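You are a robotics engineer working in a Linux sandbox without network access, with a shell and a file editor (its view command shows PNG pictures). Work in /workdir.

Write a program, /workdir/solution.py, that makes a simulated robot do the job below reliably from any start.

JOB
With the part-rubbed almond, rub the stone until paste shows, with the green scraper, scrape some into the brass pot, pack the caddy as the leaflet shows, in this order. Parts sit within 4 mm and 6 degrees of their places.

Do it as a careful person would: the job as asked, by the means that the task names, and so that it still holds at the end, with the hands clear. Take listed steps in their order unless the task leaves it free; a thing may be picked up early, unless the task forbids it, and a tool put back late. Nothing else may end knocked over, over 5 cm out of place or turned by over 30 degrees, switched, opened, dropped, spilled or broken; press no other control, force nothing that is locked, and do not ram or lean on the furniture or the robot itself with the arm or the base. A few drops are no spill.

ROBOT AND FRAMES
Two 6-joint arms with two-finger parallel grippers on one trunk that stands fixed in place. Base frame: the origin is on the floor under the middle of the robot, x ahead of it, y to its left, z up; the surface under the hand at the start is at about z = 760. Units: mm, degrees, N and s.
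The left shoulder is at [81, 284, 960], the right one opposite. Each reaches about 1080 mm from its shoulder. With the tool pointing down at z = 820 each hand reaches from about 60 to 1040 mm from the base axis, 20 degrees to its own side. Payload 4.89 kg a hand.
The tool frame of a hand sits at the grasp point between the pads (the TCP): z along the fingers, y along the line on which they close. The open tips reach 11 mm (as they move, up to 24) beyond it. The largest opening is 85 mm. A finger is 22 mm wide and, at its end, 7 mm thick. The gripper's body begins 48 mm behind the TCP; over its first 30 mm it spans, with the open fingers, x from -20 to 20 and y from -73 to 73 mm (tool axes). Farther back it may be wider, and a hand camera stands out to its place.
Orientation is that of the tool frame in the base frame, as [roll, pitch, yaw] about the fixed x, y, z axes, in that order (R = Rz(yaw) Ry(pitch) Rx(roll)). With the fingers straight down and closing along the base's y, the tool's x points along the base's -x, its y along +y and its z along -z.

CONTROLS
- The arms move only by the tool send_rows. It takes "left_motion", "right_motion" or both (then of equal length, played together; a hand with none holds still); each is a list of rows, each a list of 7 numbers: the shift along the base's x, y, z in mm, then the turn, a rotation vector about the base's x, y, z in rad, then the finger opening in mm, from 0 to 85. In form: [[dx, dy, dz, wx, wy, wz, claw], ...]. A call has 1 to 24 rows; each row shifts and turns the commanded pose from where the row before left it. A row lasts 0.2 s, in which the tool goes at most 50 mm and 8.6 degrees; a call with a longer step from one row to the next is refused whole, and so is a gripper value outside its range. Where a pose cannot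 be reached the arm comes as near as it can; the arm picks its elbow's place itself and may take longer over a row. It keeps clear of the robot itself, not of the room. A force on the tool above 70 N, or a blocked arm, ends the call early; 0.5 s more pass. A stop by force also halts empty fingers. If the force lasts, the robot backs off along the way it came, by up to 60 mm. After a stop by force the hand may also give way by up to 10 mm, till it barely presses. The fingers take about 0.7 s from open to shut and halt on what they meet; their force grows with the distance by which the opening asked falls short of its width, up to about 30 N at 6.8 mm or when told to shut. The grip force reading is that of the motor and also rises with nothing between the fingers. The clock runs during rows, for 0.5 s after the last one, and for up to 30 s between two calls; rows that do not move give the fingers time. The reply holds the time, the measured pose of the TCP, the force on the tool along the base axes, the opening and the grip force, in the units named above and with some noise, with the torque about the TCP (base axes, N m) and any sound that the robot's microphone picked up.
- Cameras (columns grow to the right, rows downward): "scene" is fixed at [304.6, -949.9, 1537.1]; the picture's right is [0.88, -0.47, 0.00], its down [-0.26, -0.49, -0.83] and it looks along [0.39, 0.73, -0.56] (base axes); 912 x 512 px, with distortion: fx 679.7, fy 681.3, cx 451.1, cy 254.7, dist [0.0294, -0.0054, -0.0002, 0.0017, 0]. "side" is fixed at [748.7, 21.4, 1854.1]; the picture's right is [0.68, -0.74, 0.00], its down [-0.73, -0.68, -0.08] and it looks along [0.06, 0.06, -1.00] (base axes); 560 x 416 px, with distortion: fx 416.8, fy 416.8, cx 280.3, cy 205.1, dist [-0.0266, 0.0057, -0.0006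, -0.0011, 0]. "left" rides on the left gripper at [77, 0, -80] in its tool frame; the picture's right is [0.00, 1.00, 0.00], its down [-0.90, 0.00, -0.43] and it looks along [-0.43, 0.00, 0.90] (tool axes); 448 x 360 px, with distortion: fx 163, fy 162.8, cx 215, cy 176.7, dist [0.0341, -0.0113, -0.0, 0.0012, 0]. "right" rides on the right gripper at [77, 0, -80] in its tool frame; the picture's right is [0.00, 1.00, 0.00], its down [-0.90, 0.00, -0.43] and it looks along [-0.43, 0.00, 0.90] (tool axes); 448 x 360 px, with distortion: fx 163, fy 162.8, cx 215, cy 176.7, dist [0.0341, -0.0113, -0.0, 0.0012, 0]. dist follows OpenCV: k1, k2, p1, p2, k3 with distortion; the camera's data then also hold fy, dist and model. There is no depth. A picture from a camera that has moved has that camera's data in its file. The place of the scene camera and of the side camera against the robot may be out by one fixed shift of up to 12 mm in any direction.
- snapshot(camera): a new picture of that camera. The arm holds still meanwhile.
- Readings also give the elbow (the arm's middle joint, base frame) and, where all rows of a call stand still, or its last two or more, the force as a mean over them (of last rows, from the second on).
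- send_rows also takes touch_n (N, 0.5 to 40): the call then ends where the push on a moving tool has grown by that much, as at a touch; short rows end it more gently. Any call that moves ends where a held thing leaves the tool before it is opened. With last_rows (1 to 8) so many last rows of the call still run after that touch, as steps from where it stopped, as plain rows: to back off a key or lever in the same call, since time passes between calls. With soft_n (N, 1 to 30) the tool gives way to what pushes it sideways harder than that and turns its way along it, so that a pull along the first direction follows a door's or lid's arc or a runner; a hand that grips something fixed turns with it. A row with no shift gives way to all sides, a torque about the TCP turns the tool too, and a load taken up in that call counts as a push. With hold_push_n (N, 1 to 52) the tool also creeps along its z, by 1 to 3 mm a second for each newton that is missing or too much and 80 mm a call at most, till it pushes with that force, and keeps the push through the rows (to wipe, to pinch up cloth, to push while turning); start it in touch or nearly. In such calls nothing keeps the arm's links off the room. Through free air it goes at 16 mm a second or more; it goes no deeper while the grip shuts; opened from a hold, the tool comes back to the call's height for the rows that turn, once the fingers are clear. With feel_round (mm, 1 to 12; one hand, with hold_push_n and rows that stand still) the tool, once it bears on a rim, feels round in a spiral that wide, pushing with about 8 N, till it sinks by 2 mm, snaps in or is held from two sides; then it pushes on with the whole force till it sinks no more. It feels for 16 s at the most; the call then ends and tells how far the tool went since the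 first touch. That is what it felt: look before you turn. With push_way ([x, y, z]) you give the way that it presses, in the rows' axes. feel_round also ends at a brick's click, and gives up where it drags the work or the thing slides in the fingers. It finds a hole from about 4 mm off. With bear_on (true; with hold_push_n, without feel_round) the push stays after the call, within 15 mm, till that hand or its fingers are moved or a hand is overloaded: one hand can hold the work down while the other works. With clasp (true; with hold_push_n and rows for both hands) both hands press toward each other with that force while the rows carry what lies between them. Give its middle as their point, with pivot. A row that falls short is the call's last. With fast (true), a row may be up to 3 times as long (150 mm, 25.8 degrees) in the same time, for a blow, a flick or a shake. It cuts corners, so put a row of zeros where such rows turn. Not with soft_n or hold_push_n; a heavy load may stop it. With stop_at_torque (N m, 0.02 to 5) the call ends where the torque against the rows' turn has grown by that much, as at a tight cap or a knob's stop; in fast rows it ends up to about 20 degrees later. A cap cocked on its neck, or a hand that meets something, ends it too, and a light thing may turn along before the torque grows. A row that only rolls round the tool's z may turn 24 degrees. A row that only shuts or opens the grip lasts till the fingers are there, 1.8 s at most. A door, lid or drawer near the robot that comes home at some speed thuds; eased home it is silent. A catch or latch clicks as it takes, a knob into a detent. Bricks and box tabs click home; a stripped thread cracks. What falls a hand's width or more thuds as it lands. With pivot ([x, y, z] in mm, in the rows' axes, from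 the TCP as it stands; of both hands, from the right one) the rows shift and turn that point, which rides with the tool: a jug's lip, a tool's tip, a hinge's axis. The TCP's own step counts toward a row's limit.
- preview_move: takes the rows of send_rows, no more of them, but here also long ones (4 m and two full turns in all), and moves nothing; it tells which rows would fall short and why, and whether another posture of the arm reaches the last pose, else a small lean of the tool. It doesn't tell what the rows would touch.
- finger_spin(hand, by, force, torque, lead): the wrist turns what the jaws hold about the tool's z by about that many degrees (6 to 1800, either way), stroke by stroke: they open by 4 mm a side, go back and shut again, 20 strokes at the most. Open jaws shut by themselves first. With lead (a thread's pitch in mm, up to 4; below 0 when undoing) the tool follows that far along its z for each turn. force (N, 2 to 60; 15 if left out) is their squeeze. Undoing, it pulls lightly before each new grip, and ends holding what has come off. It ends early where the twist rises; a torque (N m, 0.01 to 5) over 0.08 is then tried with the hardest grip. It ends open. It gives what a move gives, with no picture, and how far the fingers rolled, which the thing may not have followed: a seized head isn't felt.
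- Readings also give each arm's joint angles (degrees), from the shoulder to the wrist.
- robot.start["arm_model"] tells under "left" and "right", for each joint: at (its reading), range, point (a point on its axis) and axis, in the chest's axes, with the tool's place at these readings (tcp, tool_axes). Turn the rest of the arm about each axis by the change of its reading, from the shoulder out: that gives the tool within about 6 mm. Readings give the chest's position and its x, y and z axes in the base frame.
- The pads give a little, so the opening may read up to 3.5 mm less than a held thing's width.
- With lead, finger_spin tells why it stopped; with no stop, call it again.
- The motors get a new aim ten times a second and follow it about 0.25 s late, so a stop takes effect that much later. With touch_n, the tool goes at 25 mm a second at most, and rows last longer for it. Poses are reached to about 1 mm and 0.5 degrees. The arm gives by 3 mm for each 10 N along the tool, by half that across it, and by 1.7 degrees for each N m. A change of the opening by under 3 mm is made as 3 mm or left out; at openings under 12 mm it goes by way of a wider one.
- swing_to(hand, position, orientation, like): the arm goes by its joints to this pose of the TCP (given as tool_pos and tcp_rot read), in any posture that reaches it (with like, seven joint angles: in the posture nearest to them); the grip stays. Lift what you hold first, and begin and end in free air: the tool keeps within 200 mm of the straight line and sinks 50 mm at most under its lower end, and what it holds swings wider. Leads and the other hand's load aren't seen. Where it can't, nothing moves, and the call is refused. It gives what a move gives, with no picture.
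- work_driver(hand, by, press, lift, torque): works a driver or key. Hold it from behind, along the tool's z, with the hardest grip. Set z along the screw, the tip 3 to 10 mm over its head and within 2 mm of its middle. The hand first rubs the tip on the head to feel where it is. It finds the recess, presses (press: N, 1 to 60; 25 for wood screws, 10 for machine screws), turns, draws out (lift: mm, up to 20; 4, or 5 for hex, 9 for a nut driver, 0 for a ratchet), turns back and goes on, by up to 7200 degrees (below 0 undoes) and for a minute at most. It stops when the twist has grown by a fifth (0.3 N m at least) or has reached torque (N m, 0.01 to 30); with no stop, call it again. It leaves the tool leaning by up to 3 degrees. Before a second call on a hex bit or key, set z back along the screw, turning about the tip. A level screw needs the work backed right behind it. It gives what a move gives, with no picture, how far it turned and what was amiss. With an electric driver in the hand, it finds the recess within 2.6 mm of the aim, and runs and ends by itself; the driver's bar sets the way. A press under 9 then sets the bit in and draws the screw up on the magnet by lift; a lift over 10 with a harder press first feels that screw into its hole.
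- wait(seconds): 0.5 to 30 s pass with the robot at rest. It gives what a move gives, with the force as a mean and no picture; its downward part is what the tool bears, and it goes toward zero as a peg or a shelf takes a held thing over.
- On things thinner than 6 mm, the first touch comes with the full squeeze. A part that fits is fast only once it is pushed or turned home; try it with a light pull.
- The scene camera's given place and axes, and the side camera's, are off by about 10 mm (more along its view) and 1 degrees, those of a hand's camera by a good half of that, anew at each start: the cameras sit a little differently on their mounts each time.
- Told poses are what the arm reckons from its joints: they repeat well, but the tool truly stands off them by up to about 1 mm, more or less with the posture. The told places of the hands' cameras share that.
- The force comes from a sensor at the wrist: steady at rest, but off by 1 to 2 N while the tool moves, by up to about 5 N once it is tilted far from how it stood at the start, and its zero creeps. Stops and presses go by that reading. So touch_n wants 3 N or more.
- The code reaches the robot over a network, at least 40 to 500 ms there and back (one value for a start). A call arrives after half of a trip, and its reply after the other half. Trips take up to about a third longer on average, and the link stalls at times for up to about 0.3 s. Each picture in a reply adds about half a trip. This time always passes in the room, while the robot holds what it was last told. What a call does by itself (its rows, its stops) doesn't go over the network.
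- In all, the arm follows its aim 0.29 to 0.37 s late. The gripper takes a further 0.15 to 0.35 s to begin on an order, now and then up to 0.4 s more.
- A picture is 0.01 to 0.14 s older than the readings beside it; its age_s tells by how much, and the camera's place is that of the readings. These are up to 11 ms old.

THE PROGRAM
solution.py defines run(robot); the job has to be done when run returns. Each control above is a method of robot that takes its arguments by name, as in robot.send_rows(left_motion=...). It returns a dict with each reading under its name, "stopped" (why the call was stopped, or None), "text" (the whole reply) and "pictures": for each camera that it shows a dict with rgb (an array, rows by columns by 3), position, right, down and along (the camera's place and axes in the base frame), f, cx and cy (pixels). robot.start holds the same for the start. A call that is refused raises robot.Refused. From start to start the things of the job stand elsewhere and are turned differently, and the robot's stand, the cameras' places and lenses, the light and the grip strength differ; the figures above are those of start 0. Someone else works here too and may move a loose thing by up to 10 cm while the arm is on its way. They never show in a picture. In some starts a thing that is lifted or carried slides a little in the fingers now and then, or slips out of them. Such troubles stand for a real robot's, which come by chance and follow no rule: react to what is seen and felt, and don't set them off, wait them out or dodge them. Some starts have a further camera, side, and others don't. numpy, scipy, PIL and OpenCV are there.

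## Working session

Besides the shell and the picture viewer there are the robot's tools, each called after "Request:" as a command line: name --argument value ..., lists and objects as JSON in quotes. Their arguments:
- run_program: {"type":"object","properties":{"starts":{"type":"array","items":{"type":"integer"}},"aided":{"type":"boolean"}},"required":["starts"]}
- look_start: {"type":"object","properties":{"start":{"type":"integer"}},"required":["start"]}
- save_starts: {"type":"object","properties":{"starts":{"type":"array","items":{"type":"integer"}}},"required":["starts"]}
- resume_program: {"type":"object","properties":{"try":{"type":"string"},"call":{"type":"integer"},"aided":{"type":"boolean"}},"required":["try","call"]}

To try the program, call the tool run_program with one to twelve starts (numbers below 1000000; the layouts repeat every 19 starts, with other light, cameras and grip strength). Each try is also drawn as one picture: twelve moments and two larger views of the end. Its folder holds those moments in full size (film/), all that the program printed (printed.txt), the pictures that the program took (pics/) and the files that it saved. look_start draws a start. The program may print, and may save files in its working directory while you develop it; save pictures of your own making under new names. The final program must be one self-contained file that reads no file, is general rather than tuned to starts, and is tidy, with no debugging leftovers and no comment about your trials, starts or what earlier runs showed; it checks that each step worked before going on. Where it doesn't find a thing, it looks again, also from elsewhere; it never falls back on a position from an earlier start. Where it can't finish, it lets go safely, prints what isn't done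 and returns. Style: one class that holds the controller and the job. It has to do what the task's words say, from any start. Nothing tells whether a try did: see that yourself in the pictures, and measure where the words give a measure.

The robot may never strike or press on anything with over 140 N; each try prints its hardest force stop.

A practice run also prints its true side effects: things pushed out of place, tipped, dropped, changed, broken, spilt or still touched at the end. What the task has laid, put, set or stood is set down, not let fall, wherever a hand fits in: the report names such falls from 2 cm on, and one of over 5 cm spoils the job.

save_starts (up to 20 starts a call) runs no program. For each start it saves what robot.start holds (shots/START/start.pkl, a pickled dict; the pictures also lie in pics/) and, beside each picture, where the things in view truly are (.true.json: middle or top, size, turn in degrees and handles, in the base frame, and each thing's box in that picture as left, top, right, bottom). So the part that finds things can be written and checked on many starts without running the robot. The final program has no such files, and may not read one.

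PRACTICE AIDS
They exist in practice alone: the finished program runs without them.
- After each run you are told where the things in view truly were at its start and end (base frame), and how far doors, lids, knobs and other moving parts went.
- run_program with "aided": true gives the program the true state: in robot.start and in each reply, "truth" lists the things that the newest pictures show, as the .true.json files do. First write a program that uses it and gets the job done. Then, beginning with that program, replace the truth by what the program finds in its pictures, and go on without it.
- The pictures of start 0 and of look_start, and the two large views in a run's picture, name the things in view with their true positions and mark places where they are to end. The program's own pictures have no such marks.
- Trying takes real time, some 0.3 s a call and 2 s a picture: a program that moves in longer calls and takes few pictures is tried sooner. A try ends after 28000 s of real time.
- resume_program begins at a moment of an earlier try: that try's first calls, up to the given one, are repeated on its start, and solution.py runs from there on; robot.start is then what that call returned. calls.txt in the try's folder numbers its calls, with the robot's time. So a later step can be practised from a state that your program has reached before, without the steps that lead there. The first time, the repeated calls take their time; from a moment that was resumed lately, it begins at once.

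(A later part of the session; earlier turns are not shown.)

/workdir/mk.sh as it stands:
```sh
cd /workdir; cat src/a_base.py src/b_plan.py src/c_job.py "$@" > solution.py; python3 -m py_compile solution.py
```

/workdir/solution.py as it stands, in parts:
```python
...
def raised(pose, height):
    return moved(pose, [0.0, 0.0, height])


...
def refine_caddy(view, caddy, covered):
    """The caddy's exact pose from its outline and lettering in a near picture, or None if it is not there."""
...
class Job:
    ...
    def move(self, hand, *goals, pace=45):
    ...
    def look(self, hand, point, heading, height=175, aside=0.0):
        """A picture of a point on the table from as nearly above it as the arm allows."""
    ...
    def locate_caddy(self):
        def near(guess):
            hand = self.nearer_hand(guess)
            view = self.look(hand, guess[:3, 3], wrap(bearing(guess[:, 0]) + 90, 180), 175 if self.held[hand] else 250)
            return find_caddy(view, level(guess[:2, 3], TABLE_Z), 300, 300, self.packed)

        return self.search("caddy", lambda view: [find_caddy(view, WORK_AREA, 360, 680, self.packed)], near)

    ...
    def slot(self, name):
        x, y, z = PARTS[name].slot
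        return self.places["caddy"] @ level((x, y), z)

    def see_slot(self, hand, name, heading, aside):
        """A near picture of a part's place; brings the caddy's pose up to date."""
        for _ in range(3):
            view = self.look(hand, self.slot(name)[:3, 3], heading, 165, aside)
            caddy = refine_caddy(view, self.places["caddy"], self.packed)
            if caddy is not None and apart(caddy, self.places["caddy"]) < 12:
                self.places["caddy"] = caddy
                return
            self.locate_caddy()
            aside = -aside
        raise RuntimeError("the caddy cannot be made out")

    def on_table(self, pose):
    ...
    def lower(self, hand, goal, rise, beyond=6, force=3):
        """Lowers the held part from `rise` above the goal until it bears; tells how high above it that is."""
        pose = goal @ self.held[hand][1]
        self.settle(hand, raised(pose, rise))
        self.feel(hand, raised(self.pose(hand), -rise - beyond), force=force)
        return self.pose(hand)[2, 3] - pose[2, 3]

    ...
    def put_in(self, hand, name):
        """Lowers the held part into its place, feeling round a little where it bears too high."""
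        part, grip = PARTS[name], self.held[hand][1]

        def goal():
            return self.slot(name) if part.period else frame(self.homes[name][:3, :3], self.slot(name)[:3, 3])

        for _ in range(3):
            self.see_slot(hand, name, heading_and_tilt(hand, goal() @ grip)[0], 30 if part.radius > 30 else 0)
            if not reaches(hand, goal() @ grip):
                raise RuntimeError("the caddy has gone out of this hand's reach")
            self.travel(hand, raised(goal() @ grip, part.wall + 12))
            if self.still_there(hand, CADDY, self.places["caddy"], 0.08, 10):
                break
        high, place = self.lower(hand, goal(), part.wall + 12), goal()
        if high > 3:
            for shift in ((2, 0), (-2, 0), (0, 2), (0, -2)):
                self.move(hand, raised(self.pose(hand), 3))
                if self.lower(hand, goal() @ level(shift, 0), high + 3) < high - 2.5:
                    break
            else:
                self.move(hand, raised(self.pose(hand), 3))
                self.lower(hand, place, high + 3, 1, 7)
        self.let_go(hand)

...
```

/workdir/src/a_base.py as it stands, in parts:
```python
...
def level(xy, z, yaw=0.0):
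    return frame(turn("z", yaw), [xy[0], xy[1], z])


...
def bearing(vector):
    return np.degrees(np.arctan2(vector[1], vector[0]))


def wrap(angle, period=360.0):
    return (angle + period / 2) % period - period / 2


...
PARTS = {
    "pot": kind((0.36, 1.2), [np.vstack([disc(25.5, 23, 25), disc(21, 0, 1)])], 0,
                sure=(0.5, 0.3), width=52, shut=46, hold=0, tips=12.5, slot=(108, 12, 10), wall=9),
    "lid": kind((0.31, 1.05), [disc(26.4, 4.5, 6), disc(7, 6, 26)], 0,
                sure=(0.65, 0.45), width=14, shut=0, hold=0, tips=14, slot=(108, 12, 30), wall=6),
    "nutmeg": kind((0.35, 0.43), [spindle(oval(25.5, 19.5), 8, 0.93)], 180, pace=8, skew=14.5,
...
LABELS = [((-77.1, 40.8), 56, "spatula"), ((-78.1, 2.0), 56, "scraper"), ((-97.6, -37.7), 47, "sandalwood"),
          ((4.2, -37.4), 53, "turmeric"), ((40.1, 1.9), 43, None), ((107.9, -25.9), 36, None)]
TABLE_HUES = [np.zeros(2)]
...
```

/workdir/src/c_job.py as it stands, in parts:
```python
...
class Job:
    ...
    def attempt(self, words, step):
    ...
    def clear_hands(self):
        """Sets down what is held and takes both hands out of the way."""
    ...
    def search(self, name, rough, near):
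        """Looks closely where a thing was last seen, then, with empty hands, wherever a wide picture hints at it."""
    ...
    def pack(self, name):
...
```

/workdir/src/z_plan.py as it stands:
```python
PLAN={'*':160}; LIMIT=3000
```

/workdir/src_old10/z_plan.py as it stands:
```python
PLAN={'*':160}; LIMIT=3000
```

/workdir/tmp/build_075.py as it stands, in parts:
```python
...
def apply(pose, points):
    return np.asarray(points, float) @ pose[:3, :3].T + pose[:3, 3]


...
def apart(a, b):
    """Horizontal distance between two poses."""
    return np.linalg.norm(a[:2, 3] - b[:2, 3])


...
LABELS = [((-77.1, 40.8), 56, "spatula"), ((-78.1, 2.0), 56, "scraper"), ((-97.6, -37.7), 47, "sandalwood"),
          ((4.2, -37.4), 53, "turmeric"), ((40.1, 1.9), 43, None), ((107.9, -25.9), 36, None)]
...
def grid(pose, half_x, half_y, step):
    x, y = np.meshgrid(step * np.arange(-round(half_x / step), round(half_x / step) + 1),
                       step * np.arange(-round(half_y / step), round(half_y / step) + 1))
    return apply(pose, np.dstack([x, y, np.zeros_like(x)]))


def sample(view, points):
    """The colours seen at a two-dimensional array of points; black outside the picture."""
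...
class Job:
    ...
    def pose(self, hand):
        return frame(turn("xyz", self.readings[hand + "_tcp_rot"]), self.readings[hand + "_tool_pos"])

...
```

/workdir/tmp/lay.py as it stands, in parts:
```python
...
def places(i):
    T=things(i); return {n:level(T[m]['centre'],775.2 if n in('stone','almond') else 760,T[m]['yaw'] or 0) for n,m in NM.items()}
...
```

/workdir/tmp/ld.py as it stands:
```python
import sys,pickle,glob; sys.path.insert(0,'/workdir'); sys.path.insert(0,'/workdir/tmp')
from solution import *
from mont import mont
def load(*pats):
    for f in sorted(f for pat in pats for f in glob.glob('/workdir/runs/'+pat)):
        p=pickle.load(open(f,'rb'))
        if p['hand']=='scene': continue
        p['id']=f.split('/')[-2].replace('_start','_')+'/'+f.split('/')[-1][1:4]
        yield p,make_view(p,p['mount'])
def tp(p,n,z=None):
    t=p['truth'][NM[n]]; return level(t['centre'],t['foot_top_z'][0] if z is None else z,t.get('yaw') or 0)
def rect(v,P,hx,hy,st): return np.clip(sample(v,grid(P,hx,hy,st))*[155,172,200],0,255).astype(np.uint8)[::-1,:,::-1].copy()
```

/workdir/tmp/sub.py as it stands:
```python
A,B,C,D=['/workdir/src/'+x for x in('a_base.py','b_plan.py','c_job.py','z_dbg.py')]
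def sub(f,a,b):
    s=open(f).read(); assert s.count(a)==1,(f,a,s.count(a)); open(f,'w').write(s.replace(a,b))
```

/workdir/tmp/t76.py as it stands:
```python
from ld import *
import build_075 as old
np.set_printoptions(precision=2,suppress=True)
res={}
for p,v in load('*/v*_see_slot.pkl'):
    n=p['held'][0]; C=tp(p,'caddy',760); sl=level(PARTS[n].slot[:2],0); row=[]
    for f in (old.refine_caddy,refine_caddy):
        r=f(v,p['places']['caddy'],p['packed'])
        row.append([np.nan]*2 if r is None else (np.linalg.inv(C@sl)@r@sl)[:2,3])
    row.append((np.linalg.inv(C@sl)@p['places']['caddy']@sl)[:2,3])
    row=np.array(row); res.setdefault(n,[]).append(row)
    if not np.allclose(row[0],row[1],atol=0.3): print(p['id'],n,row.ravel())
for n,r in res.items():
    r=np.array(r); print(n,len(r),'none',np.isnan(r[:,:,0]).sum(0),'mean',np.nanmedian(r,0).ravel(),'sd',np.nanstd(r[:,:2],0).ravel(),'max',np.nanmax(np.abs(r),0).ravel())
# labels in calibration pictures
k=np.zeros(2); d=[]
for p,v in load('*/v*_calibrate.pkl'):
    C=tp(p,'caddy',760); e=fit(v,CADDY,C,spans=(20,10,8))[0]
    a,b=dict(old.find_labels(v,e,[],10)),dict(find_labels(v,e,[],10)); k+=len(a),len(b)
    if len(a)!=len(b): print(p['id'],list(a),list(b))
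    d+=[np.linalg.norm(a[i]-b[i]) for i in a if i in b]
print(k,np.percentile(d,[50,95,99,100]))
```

View /workdir/tmp/m77.png

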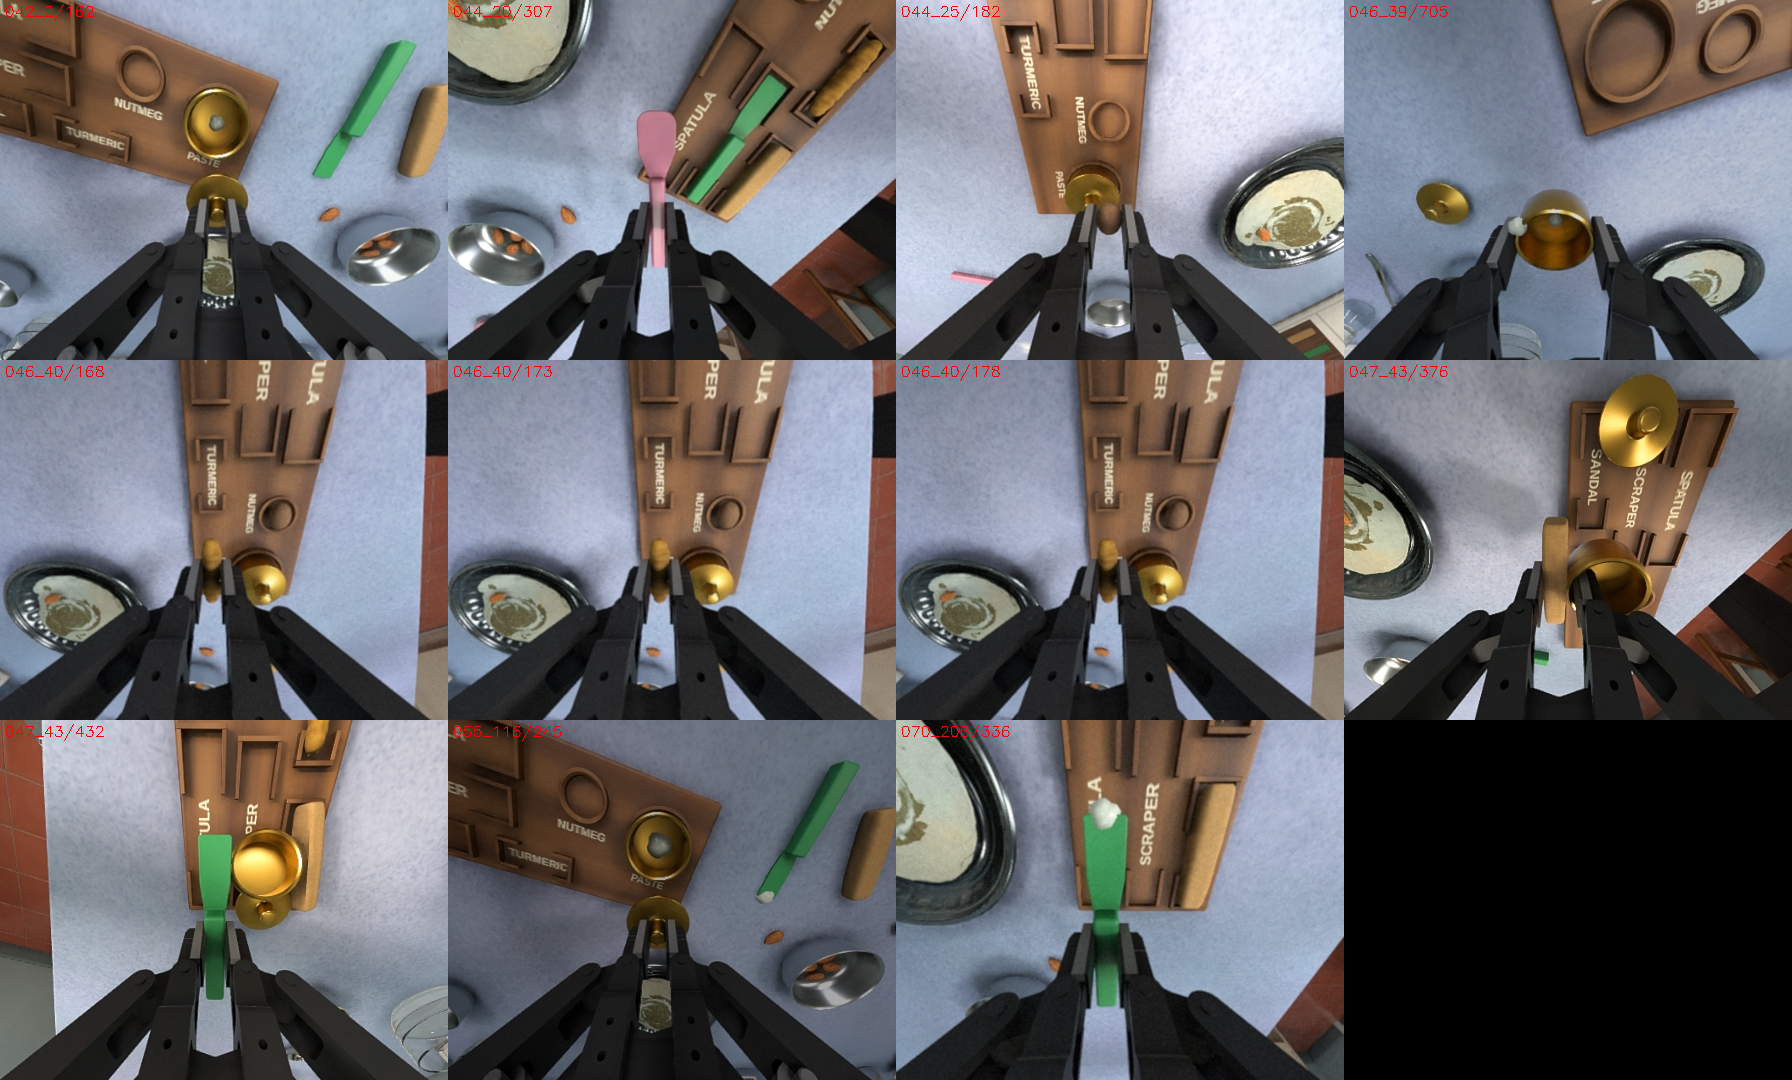

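```bash
cd /workdir; cat > tmp/t78.py <<'E'
import glob,re,collections
import numpy as np
first=collections.defaultdict(list)
for f in sorted(glob.glob('runs/0[4-7]*/log.txt')):
    cur=None
    for l in open(f):
        m=re.search(r"\] pack \['(\w+)'\]",l)
        if m: cur=m.group(1); hs=[]; ih=[]
        if not cur: continue
        if 'set_down' in l or '] pick' in l: hs=[]; ih=[]
        if l.startswith('  high'): hs.append(float(l.split()[1]))
        if 'in hand' in l: ih.append(l.strip()[8:])
        if 'PACKED' in l or 'FAIL' in l:
            if hs: first[cur].append(hs[0])
            if len(hs)>1: print(f[5:-8],cur,hs,'|',ih[0],'|',l.strip()[:90])
            cur=None
for n,h in first.items(): print(n,len(h),np.percentile(h,[0,10,50,90,100]))
E
python3 tmp/t78.py
```

```text
044_start20 lid [4.2, 5.5, -0.2] | lid off [-0.   0.3] yaw -80.6 foot -0.0 tilt 0 | PACKED lid off [ 0. -2.] yaw 9.0 foot 0.0 tilt 0
044_start22 spatula [4.9, 4.4, 4.1, 3.9, 3.7, 3.5] | spatula off [ 0.6 -0.6] yaw -0.3 foot -5.3 tilt 1 | PACKED spatula off [1.7 0.4] yaw 0.0 foot 0.0 tilt 0
046_start42 lid [4.5, 3.4, 5.8, -0.0] | lid off [0.5 0.4] yaw -91.4 foot -0.0 tilt 0 | PACKED lid off [-0.8 -1. ] yaw -22.0 foot 0.0 tilt 0
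047_start43 sandalwood [10.0, 9.8, 15.9, 15.4, 16.1, 15.9, 15.7, 15.4] | sandalwood off [-0.2 -2.9] yaw -0.6 foot -11.2 tilt 99 | FAIL 407 the sandalwood does not sit in its place
047_start43 scraper [21.1, 21.3, 21.7, 21.4, 21.3, 21.1] | scraper off [ 1.2 -0.3] yaw -0.5 foot -14.5 tilt 18 | PACKED scraper off [11.6  1.3] yaw -1.0 foot 6.0 tilt 19
047_start51 scraper [16.1, 15.7, 0.1] | scraper off [-2.7  0.1] yaw 0.3 foot -16.2 tilt 16 | PACKED scraper off [-1.2  0.2] yaw 0.0 foot 0.0 tilt 0
047_start53 turmeric [5.5, -0.0] | turmeric off [0.3 0.4] yaw 0.2 foot -7.9 tilt 106 | PACKED turmeric off [-0.6 -2.9] yaw -1.0 foot -3.0 tilt 114
047_start53 sandalwood [10.0, 10.0, 0.1] | sandalwood off [1.1 1.7] yaw -0.4 foot -11.6 tilt 172 | PACKED sandalwood off [1.2 0.7] yaw 0.0 foot -2.0 tilt 172
047_start53 scraper [15.7, 14.3, 0.4] | scraper off [-1.5  0.1] yaw 0.3 foot -16.7 tilt 13 | PACKED scraper off [0.9 0.3] yaw 0.0 foot 0.0 tilt 0
047_start53 spatula [9.7, 0.9, 0.1] | spatula off [1.3 0.3] yaw -0.3 foot -9.3 tilt 6 | PACKED spatula off [1.5 0.5] yaw 0.0 foot 0.0 tilt 0
055_start102 lid [3.9, -0.1] | lid off [ 0.9 -0.5] yaw -95.9 foot 0.4 tilt 0 | PACKED lid off [-1.   2.2] yaw 31.0 foot 0.0 tilt 0
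055_start117 spatula [4.9, 3.6, 3.7, 3.7, 3.7, 3.5] | spatula off [1.2 0.5] yaw 0.1 foot -5.6 tilt 1 | PACKED spatula off [0.8 0.1] yaw 0.0 foot 0.0 tilt 0
070_start205 pot [-0.2, 0.0] | pot off [-0.7  0.2] yaw -92.9 foot -0.0 tilt 0 | PACKED pot off [ 0.7 -1.2] yaw -2.0 foot 0.0 tilt 0
070_start311 lid [5.4, 5.5, 5.7, 5.6, 5.4, 5.3] | lid off [-0.1  0.5] yaw -98.9 foot -5.5 tilt 0 | PACKED lid off [0.2 0.6] yaw 29.0 foot 0.0 tilt 0
070_start311 scraper [3.1, 3.0, 3.2, 2.8, 2.9, 2.5] | scraper off [ 0.2 -0.3] yaw 0.2 foot -3.4 tilt 1 | PACKED scraper off [-1.8 -0.8] yaw 0.0 foot 0.0 tilt 0
070_start320 spatula [5.3, 5.1, 0.3] | spatula off [ 0.5 -1.1] yaw 0.3 foot -0.7 tilt 0 | PACKED spatula off [ 0. -0.] yaw 1.0 foot 0.0 tilt 0
070_start351 lid [3.8, 4.2, 5.8, 0.2] | lid off [ 0.6 -0.2] yaw -81.9 foot -0.7 tilt 0 | PACKED lid off [-1.8  0.1] yaw 7.0 foot 0.0 tilt 0
070_start380 lid [4.4, 5.6, -0.2] | lid off [0.8 0.9] yaw -60.9 foot 1.0 tilt 0 | PACKED lid off [ 1.3 -1.5] yaw 45.0 foot 0.0 tilt 0
070_start397 spatula [5.9, 0.1] | spatula off [1.5 0.3] yaw 0.3 foot -0.7 tilt 0 | PACKED spatula off [1.2 2.3] yaw -1.0 foot 0.0 tilt 0
pot 50 [-0.4  -0.21  0.    0.31  6.  ]
lid 49 [-2.2  -1.9   0.    3.82  5.4 ]
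nutmeg 48 [-0.1   0.3   1.15  1.83  6.8 ]
turmeric 47 [-0.9 -0.5 -0.1  0.1  5.5]
sandalwood 48 [-2.6  -0.43 -0.    0.2  10.  ]
scraper 48 [-0.3  -0.1   0.05  2.33 21.1 ]
spatula 46 [-0.4  -0.15  0.1   3.75  9.7 ]
```

```bash
cd /workdir; cat > tmp/e77.py <<'E'
from sub import *
sub(A,"((107.9, -25.9), 36, None)]","((107.9, -25.9), 36, \"pot\")]")
E
cd tmp; python3 e77.py; cd ..; sh mk.sh src/z_dbg.py src/z_plan.py
sed -i 's/if not np.allclose(row\[0\],row\[1\],atol=0.3)/if not np.allclose(row[0],row[1],atol=0.6)/; /^# labels in cal/,$d' tmp/t76.py
cat >> tmp/t76.py <<'E'
k=np.zeros((2,3))
for p,v in load('*/v*_check.pkl','*/v*_locate_caddy.pkl','*/v*_see_slot.pkl'):
    if 'pot' not in p['packed']: continue
    C=tp(p,'caddy',760); o=[]
    for i,f in enumerate((old.find_caddy,find_caddy)):
        r=f(v,level(C[:2,3],760),300,300,p['packed'])
        o.append(0 if r is None else 1 if abs(wrap(bearing(r[:,0])-bearing(C[:,0])))<10 else 2); k[i,o[-1]]+=1
    if o[0]!=o[1]: print(p['id'],len(p['packed']),o)
print(k)
E
python3 tmp/t76.py; sh mk.sh
```

```text
044_20/307 spatula [ nan  nan  nan  nan 1.18 0.61]
044_25/165 lid [-0.46  0.93 -1.14  0.57 -0.98  0.89]
046_39/705 pot [  nan   nan   nan   nan 65.69 32.36]
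046_40/149 nutmeg [0.57 0.47 1.37 0.56 1.12 0.98]
046_47/197 nutmeg [ 0.55 -0.87 -0.36 -0.67 -0.2   0.62]
047_51/110 nutmeg [-0.44  0.33  0.41  0.28 -0.37  0.23]
070_397/461 spatula [-2.49  1.64 -0.68 -0.18  0.27  0.21]
pot 43 none [1 1 0] mean [0.05 0.21 0.05 0.21 0.07 0.44] sd [0.54 0.75 0.54 0.75] max [ 1.49  1.63  1.49  1.63 65.69 32.36]
lid 41 none [0 0 0] mean [ 0.19 -0.04  0.32 -0.22  0.05  0.21] sd [0.55 0.83 0.55 0.82] max [1.33 2.33 1.27 1.99 1.49 1.63]
nutmeg 43 none [0 0 0] mean [ 0.02  0.01  0.18  0.09  0.17 -0.06] sd [0.84 0.69 0.75 0.64] max [1.98 1.4  1.62 1.41 1.55 1.57]
turmeric 43 none [0 0 0] mean [ 0.01  0.15  0.01  0.15  0.13 -0.19] sd [0.9  0.62 0.9  0.62] max [2.46 1.62 2.46 1.62 2.45 1.63]
sandalwood 42 none [0 0 0] mean [-0.03  0.13 -0.03  0.13 -0.07  0.08] sd [0.68 0.7  0.68 0.7 ] max [2.36 1.8  2.36 1.8  2.46 1.6 ]
scraper 41 none [0 0 0] mean [ 0.17  0.19  0.17  0.19 -0.03  0.03] sd [1.61 0.62 1.61 0.62] max [9.26 2.05 9.26 2.05 1.3  1.71]
spatula 47 none [1 1 0] mean [0.23 0.12 0.23 0.11 0.36 0.03] sd [0.8  0.53 0.71 0.48] max [2.49 1.64 1.85 1.45 9.01 2.03]
042_2/207 3 [2, 1]
044_22/275 5 [0, 1]
044_25/165 1 [2, 1]
044_27/292 6 [1, 2]
044_37/250 6 [1, 2]
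046_39/732 1 [2, 1]
046_40/168 3 [2, 1]
046_40/173 3 [2, 1]
046_40/178 3 [2, 1]
046_40/186 3 [2, 1]
046_42/157 1 [2, 1]
046_45/270 6 [1, 2]
046_47/266 5 [2, 1]
046_48/240 6 [1, 2]
046_48/244 6 [1, 2]
046_48/248 6 [1, 2]
046_49/162 2 [2, 1]
046_50/181 3 [2, 1]
046_50/240 6 [1, 2]
046_50/244 6 [1, 2]
046_50/248 6 [1, 2]
047_43/403 4 [1, 2]
047_51/255 6 [1, 2]
055_102/459 2 [1, 2]
055_102/481 3 [2, 1]
055_102/532 6 [1, 2]
055_116/296 3 [2, 1]
055_118/258 1 [1, 2]
055_128/441 3 [2, 1]
055_128/491 5 [2, 1]
070_204/278 2 [2, 1]
070_204/346 5 [2, 1]
070_311/307 3 [2, 1]
070_311/378 6 [1, 2]
070_382/297 3 [2, 1]
070_382/307 3 [2, 1]
070_387/271 2 [1, 2]
070_387/292 3 [2, 1]
070_398/353 3 [1, 2]
070_398/409 6 [1, 2]
[[  5. 419.  99.]
 [  4. 423.  96.]]
```

```bash
cd /workdir; sh mk.sh src/z_dbg.py src/z_plan.py; cat > tmp/t79.py <<'E'
from ld import *
import build_075 as old
def inks(view,pose,covered,LAB):
    o=[]
    for turned in (pose, pose @ level((0, 0), 0, 180)):
        patches = [sample(view, grid(turned @ level(middle, 10), length / 2, 7, 1)) + 0.01 for middle, length, cover in LAB if cover not in covered]
        pale = np.concatenate([(rgb[..., 2] / rgb[..., 0]).ravel() for rgb in patches])
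        o.append(round(1000*np.mean(np.clip(pale - 0.38, 0, 0.2) * (pale < 0.72))))
    return o
for p,v in load('*/v*_check.pkl','*/v*_locate_caddy.pkl','*/v*_see_slot.pkl','*/v*_overviews.pkl'):
    if len(p['packed'])<1: continue
    C=tp(p,'caddy',760)
    if sample(v,apply(C,[[[-150,-60,10],[150,-60,10],[-150,60,10],[150,60,10]]])).max(2).min()==0 or apart(v.pose,C)>50: continue
    r=[f(v,level(C[:2,3],760),300,300,p['packed']) for f in (old.find_caddy,find_caddy)]
    if len(p['packed']) in (2,3) and all(x is not None and x[:3,0]@C[:3,0]>0 for x in r): continue
    print(p['id'],len(p['packed']),p['held'] and p['held'][0],'h %.0f'%(v.pose[2,3]-760),inks(v,C,p['packed'],old.LABELS),inks(v,C,p['packed'],LABELS),[None if x is None else (round(apart(x,C)),round(wrap(bearing(x[:,0])-bearing(C[:,0])))) for x in r])
E
python3 tmp/t79.py; sh mk.sh; grep -h "caddy off" runs/046_start39/log.txt | tail -12
```

```text
041_0/170 7 None h 257 [120, 31] [117, 16] [(1, 0), (1, 0)]
041_0/176 7 None h 257 [116, 35] [115, 17] [(1, 0), (1, 0)]
041_0/182 7 None h 257 [118, 29] [117, 14] [(2, 0), (2, 0)]
041_12/159 6 None h 252 [116, 42] [119, 16] [(2, 1), (2, 1)]
041_12/163 6 None h 252 [111, 41] [115, 18] [(2, 1), (2, 1)]
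041_12/167 6 None h 251 [114, 40] [118, 17] [(2, 1), (2, 1)]
041_18/177 7 None h 257 [118, 69] [122, 31] [(0, 0), (0, 0)]
041_18/181 7 None h 257 [119, 68] [120, 29] [(0, 0), (0, 0)]
041_18/185 7 None h 258 [119, 65] [123, 26] [(0, 0), (0, 0)]
044_20/309 6 spatula h 170 [109, 40] [116, 29] [(1, 0), (1, 0)]
046_45/272 6 spatula h 180 [120, 42] [123, 46] [(1, 0), (1, 0)]
047_43/405 4 None h 246 [76, 54] [70, 57] [(0, 0), (0, 0)]
047_55/461 6 None h 251 [112, 47] [117, 31] [(2, -1), (2, -1)]
055_128/506 6 spatula h 169 [108, 52] [113, 33] [(1, 0), (1, 0)]
070_378/310 5 None h 249 [123, 46] [126, 44] [(1, 0), (1, 0)]
  found 3 caddy off [-4.3 -9.7] yaw -0.6 foot 0.0 tilt 0 
  mount left [ 5.1  0.6 -0.8  0.3 -0.3 -0.7] caddy off [-0.5 -0.2] yaw -0.3 foot 0.0 tilt 0
  mount right [ 4.  -9.8  6.   0.6 -0.3  0.4] caddy off [-0.5 -0.6] yaw -0.1 foot 0.0 tilt 0
  found 709 caddy off [0.2 0.8] yaw -0.1 foot 0.0 tilt 0 
   711 caddy off [-0.1  0.6] yaw -0.1 foot 0.0 tilt 0
   732 caddy off [0.3 0.5] yaw -0.0 foot 0.0 tilt 0
   751 caddy off [1.1 0.7] yaw -0.0 foot 0.0 tilt 0
   771 caddy off [1.2 0.4] yaw -0.2 foot 0.0 tilt 0
   789 caddy off [0.5 0. ] yaw -0.2 foot 0.0 tilt 0
   808 caddy off [-0.3 -0.8] yaw -0.2 foot 0.0 tilt 0
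   828 caddy off [ 0.2 -0.8] yaw -0.4 foot 0.0 tilt 0
```

```bash
cd /workdir; cat > tmp/e78.py <<'E'
from sub import *
sub(C,'''        """A near picture of a part's place; brings the caddy's pose up to date."""
        for _ in range(3):
            view = self.look(hand, self.slot(name)[:3, 3], heading, 165, aside)
            caddy = refine_caddy(view, self.places["caddy"], self.packed)
            if caddy is not None and apart(caddy, self.places["caddy"]) < 12:
                self.places["caddy"] = caddy
                return
            self.locate_caddy()
            aside = -aside
        raise RuntimeError("the caddy cannot be made out")
''','''        """Brings the caddy's pose up to date from near pictures of a part's place; a jump must be seen twice."""
        for side, within in ((1, 3.5), (-1, 4), (1, 12), (-1, 12)):
            last = self.places["caddy"]
            caddy = refine_caddy(self.look(hand, self.slot(name)[:3, 3], heading, 165, side * aside), last, self.packed)
            if caddy is None or apart(caddy, last) > 12:
                self.locate_caddy()
                continue
            self.places["caddy"] = caddy
            if apart(caddy, last) <= within:
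                return
        raise RuntimeError("the caddy cannot be made out")
''')
sub(C,"30 if part.radius > 30 else 0)","35 if part.radius > 30 else 0)")
sub(C,'''            for shift in ((2, 0), (-2, 0), (0, 2), (0, -2)):
''','''            for shift in ((2, 0), (-2, 0), (0, 2), (0, -2), *product((2, -2), repeat=2)):
''')
sub(C,'''            else:
                self.move(hand, raised(self.pose(hand), 3))
                self.lower(hand, place, high + 3, 1, 7)
''','''            else:
                if self.setbacks < 3:
                    raise RuntimeError(f"the {name} does not sink into its place")
                self.move(hand, raised(self.pose(hand), 3))     # it may only have slid down in the fingers
                self.lower(hand, place, high + 3, 1, 7)
''')
E
cd tmp; python3 e78.py; cd ..; sh mk.sh; awk 'length>120' solution.py; python3 -m pyflakes solution.py; diff solution.py tmp/build_075.py | grep -c '^[<>]'; grep -l "slipped\|foot -[3-9]" runs/0[4-7]*/log.txt | tr '\n' ' '
```

```text
33
runs/040_start12/log.txt runs/041_start18/log.txt runs/041_start2/log.txt runs/041_start3/log.txt runs/041_start5/log.txt runs/041_start7/log.txt runs/042_start14/log.txt runs/042_start2/log.txt runs/042_start5/log.txt runs/043_start0/log.txt runs/043_start14/log.txt runs/043_start9/log.txt runs/044_start22/log.txt runs/044_start35/log.txt runs/044_start37/log.txt runs/045_start37/log.txt runs/046_start38/log.txt runs/046_start39/log.txt runs/046_start43/log.txt runs/046_start47/log.txt runs/046_start48/log.txt runs/047_start39/log.txt runs/047_start43/log.txt runs/047_start51/log.txt runs/047_start52/log.txt runs/047_start53/log.txt runs/047_start55/log.txt runs/047_start58/log.txt runs/049_start101/log.txt runs/049_start103/log.txt runs/052_start103/log.txt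 runs/055_start102/log.txt runs/055_start111/log.txt runs/055_start112/log.txt runs/055_start113/log.txt runs/055_start114/log.txt runs/055_start116/log.txt runs/055_start117/log.txt runs/055_start118/log.txt runs/055_start128/log.txt runs/057_start6/log.txt runs/058_start4/log.txt runs/058_start6/log.txt runs/061_start12/log.txt runs/061_start4/log.txt runs/061_start8/log.txt runs/062_start4/log.txt runs/063_start12/log.txt runs/063_start4/log.txt runs/063_start8/log.txt runs/070_start311/log.txt runs/070_start320/log.txt runs/070_start351/log.txt runs/070_start378/log.txt runs/070_start380/log.txt runs/070_start382/log.txt runs/070_start397/log.txt runs/070_start398/log.txt 
python3.13: No module named pyflakes
```

```bash
cd /workdir; cat > src/z_plan.py <<'E'
def inject(off):
    def go(job,spy):
        f=job.see_slot
        def g(*a):
            f(*a)
            if job.setbacks==0: job.places['caddy']=job.places['caddy']@level(off,0)
        job.see_slot=g
        for n in PARTS: job.attempt(n,lambda:job.pack(n))
        job.clear_hands()
    return go
PLAN={'*':'pack',18:'all',17:'all',7:'all',5:inject((5.5,5.5)),8:inject((-6,3)),9:inject((3.2,-3.2)),10:inject((-3.2,-3.2)),11:inject((0,-6))}; LIMIT=900
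E
sh mk.sh src/z_dbg.py src/z_plan.py
```

```text
(no output)
```

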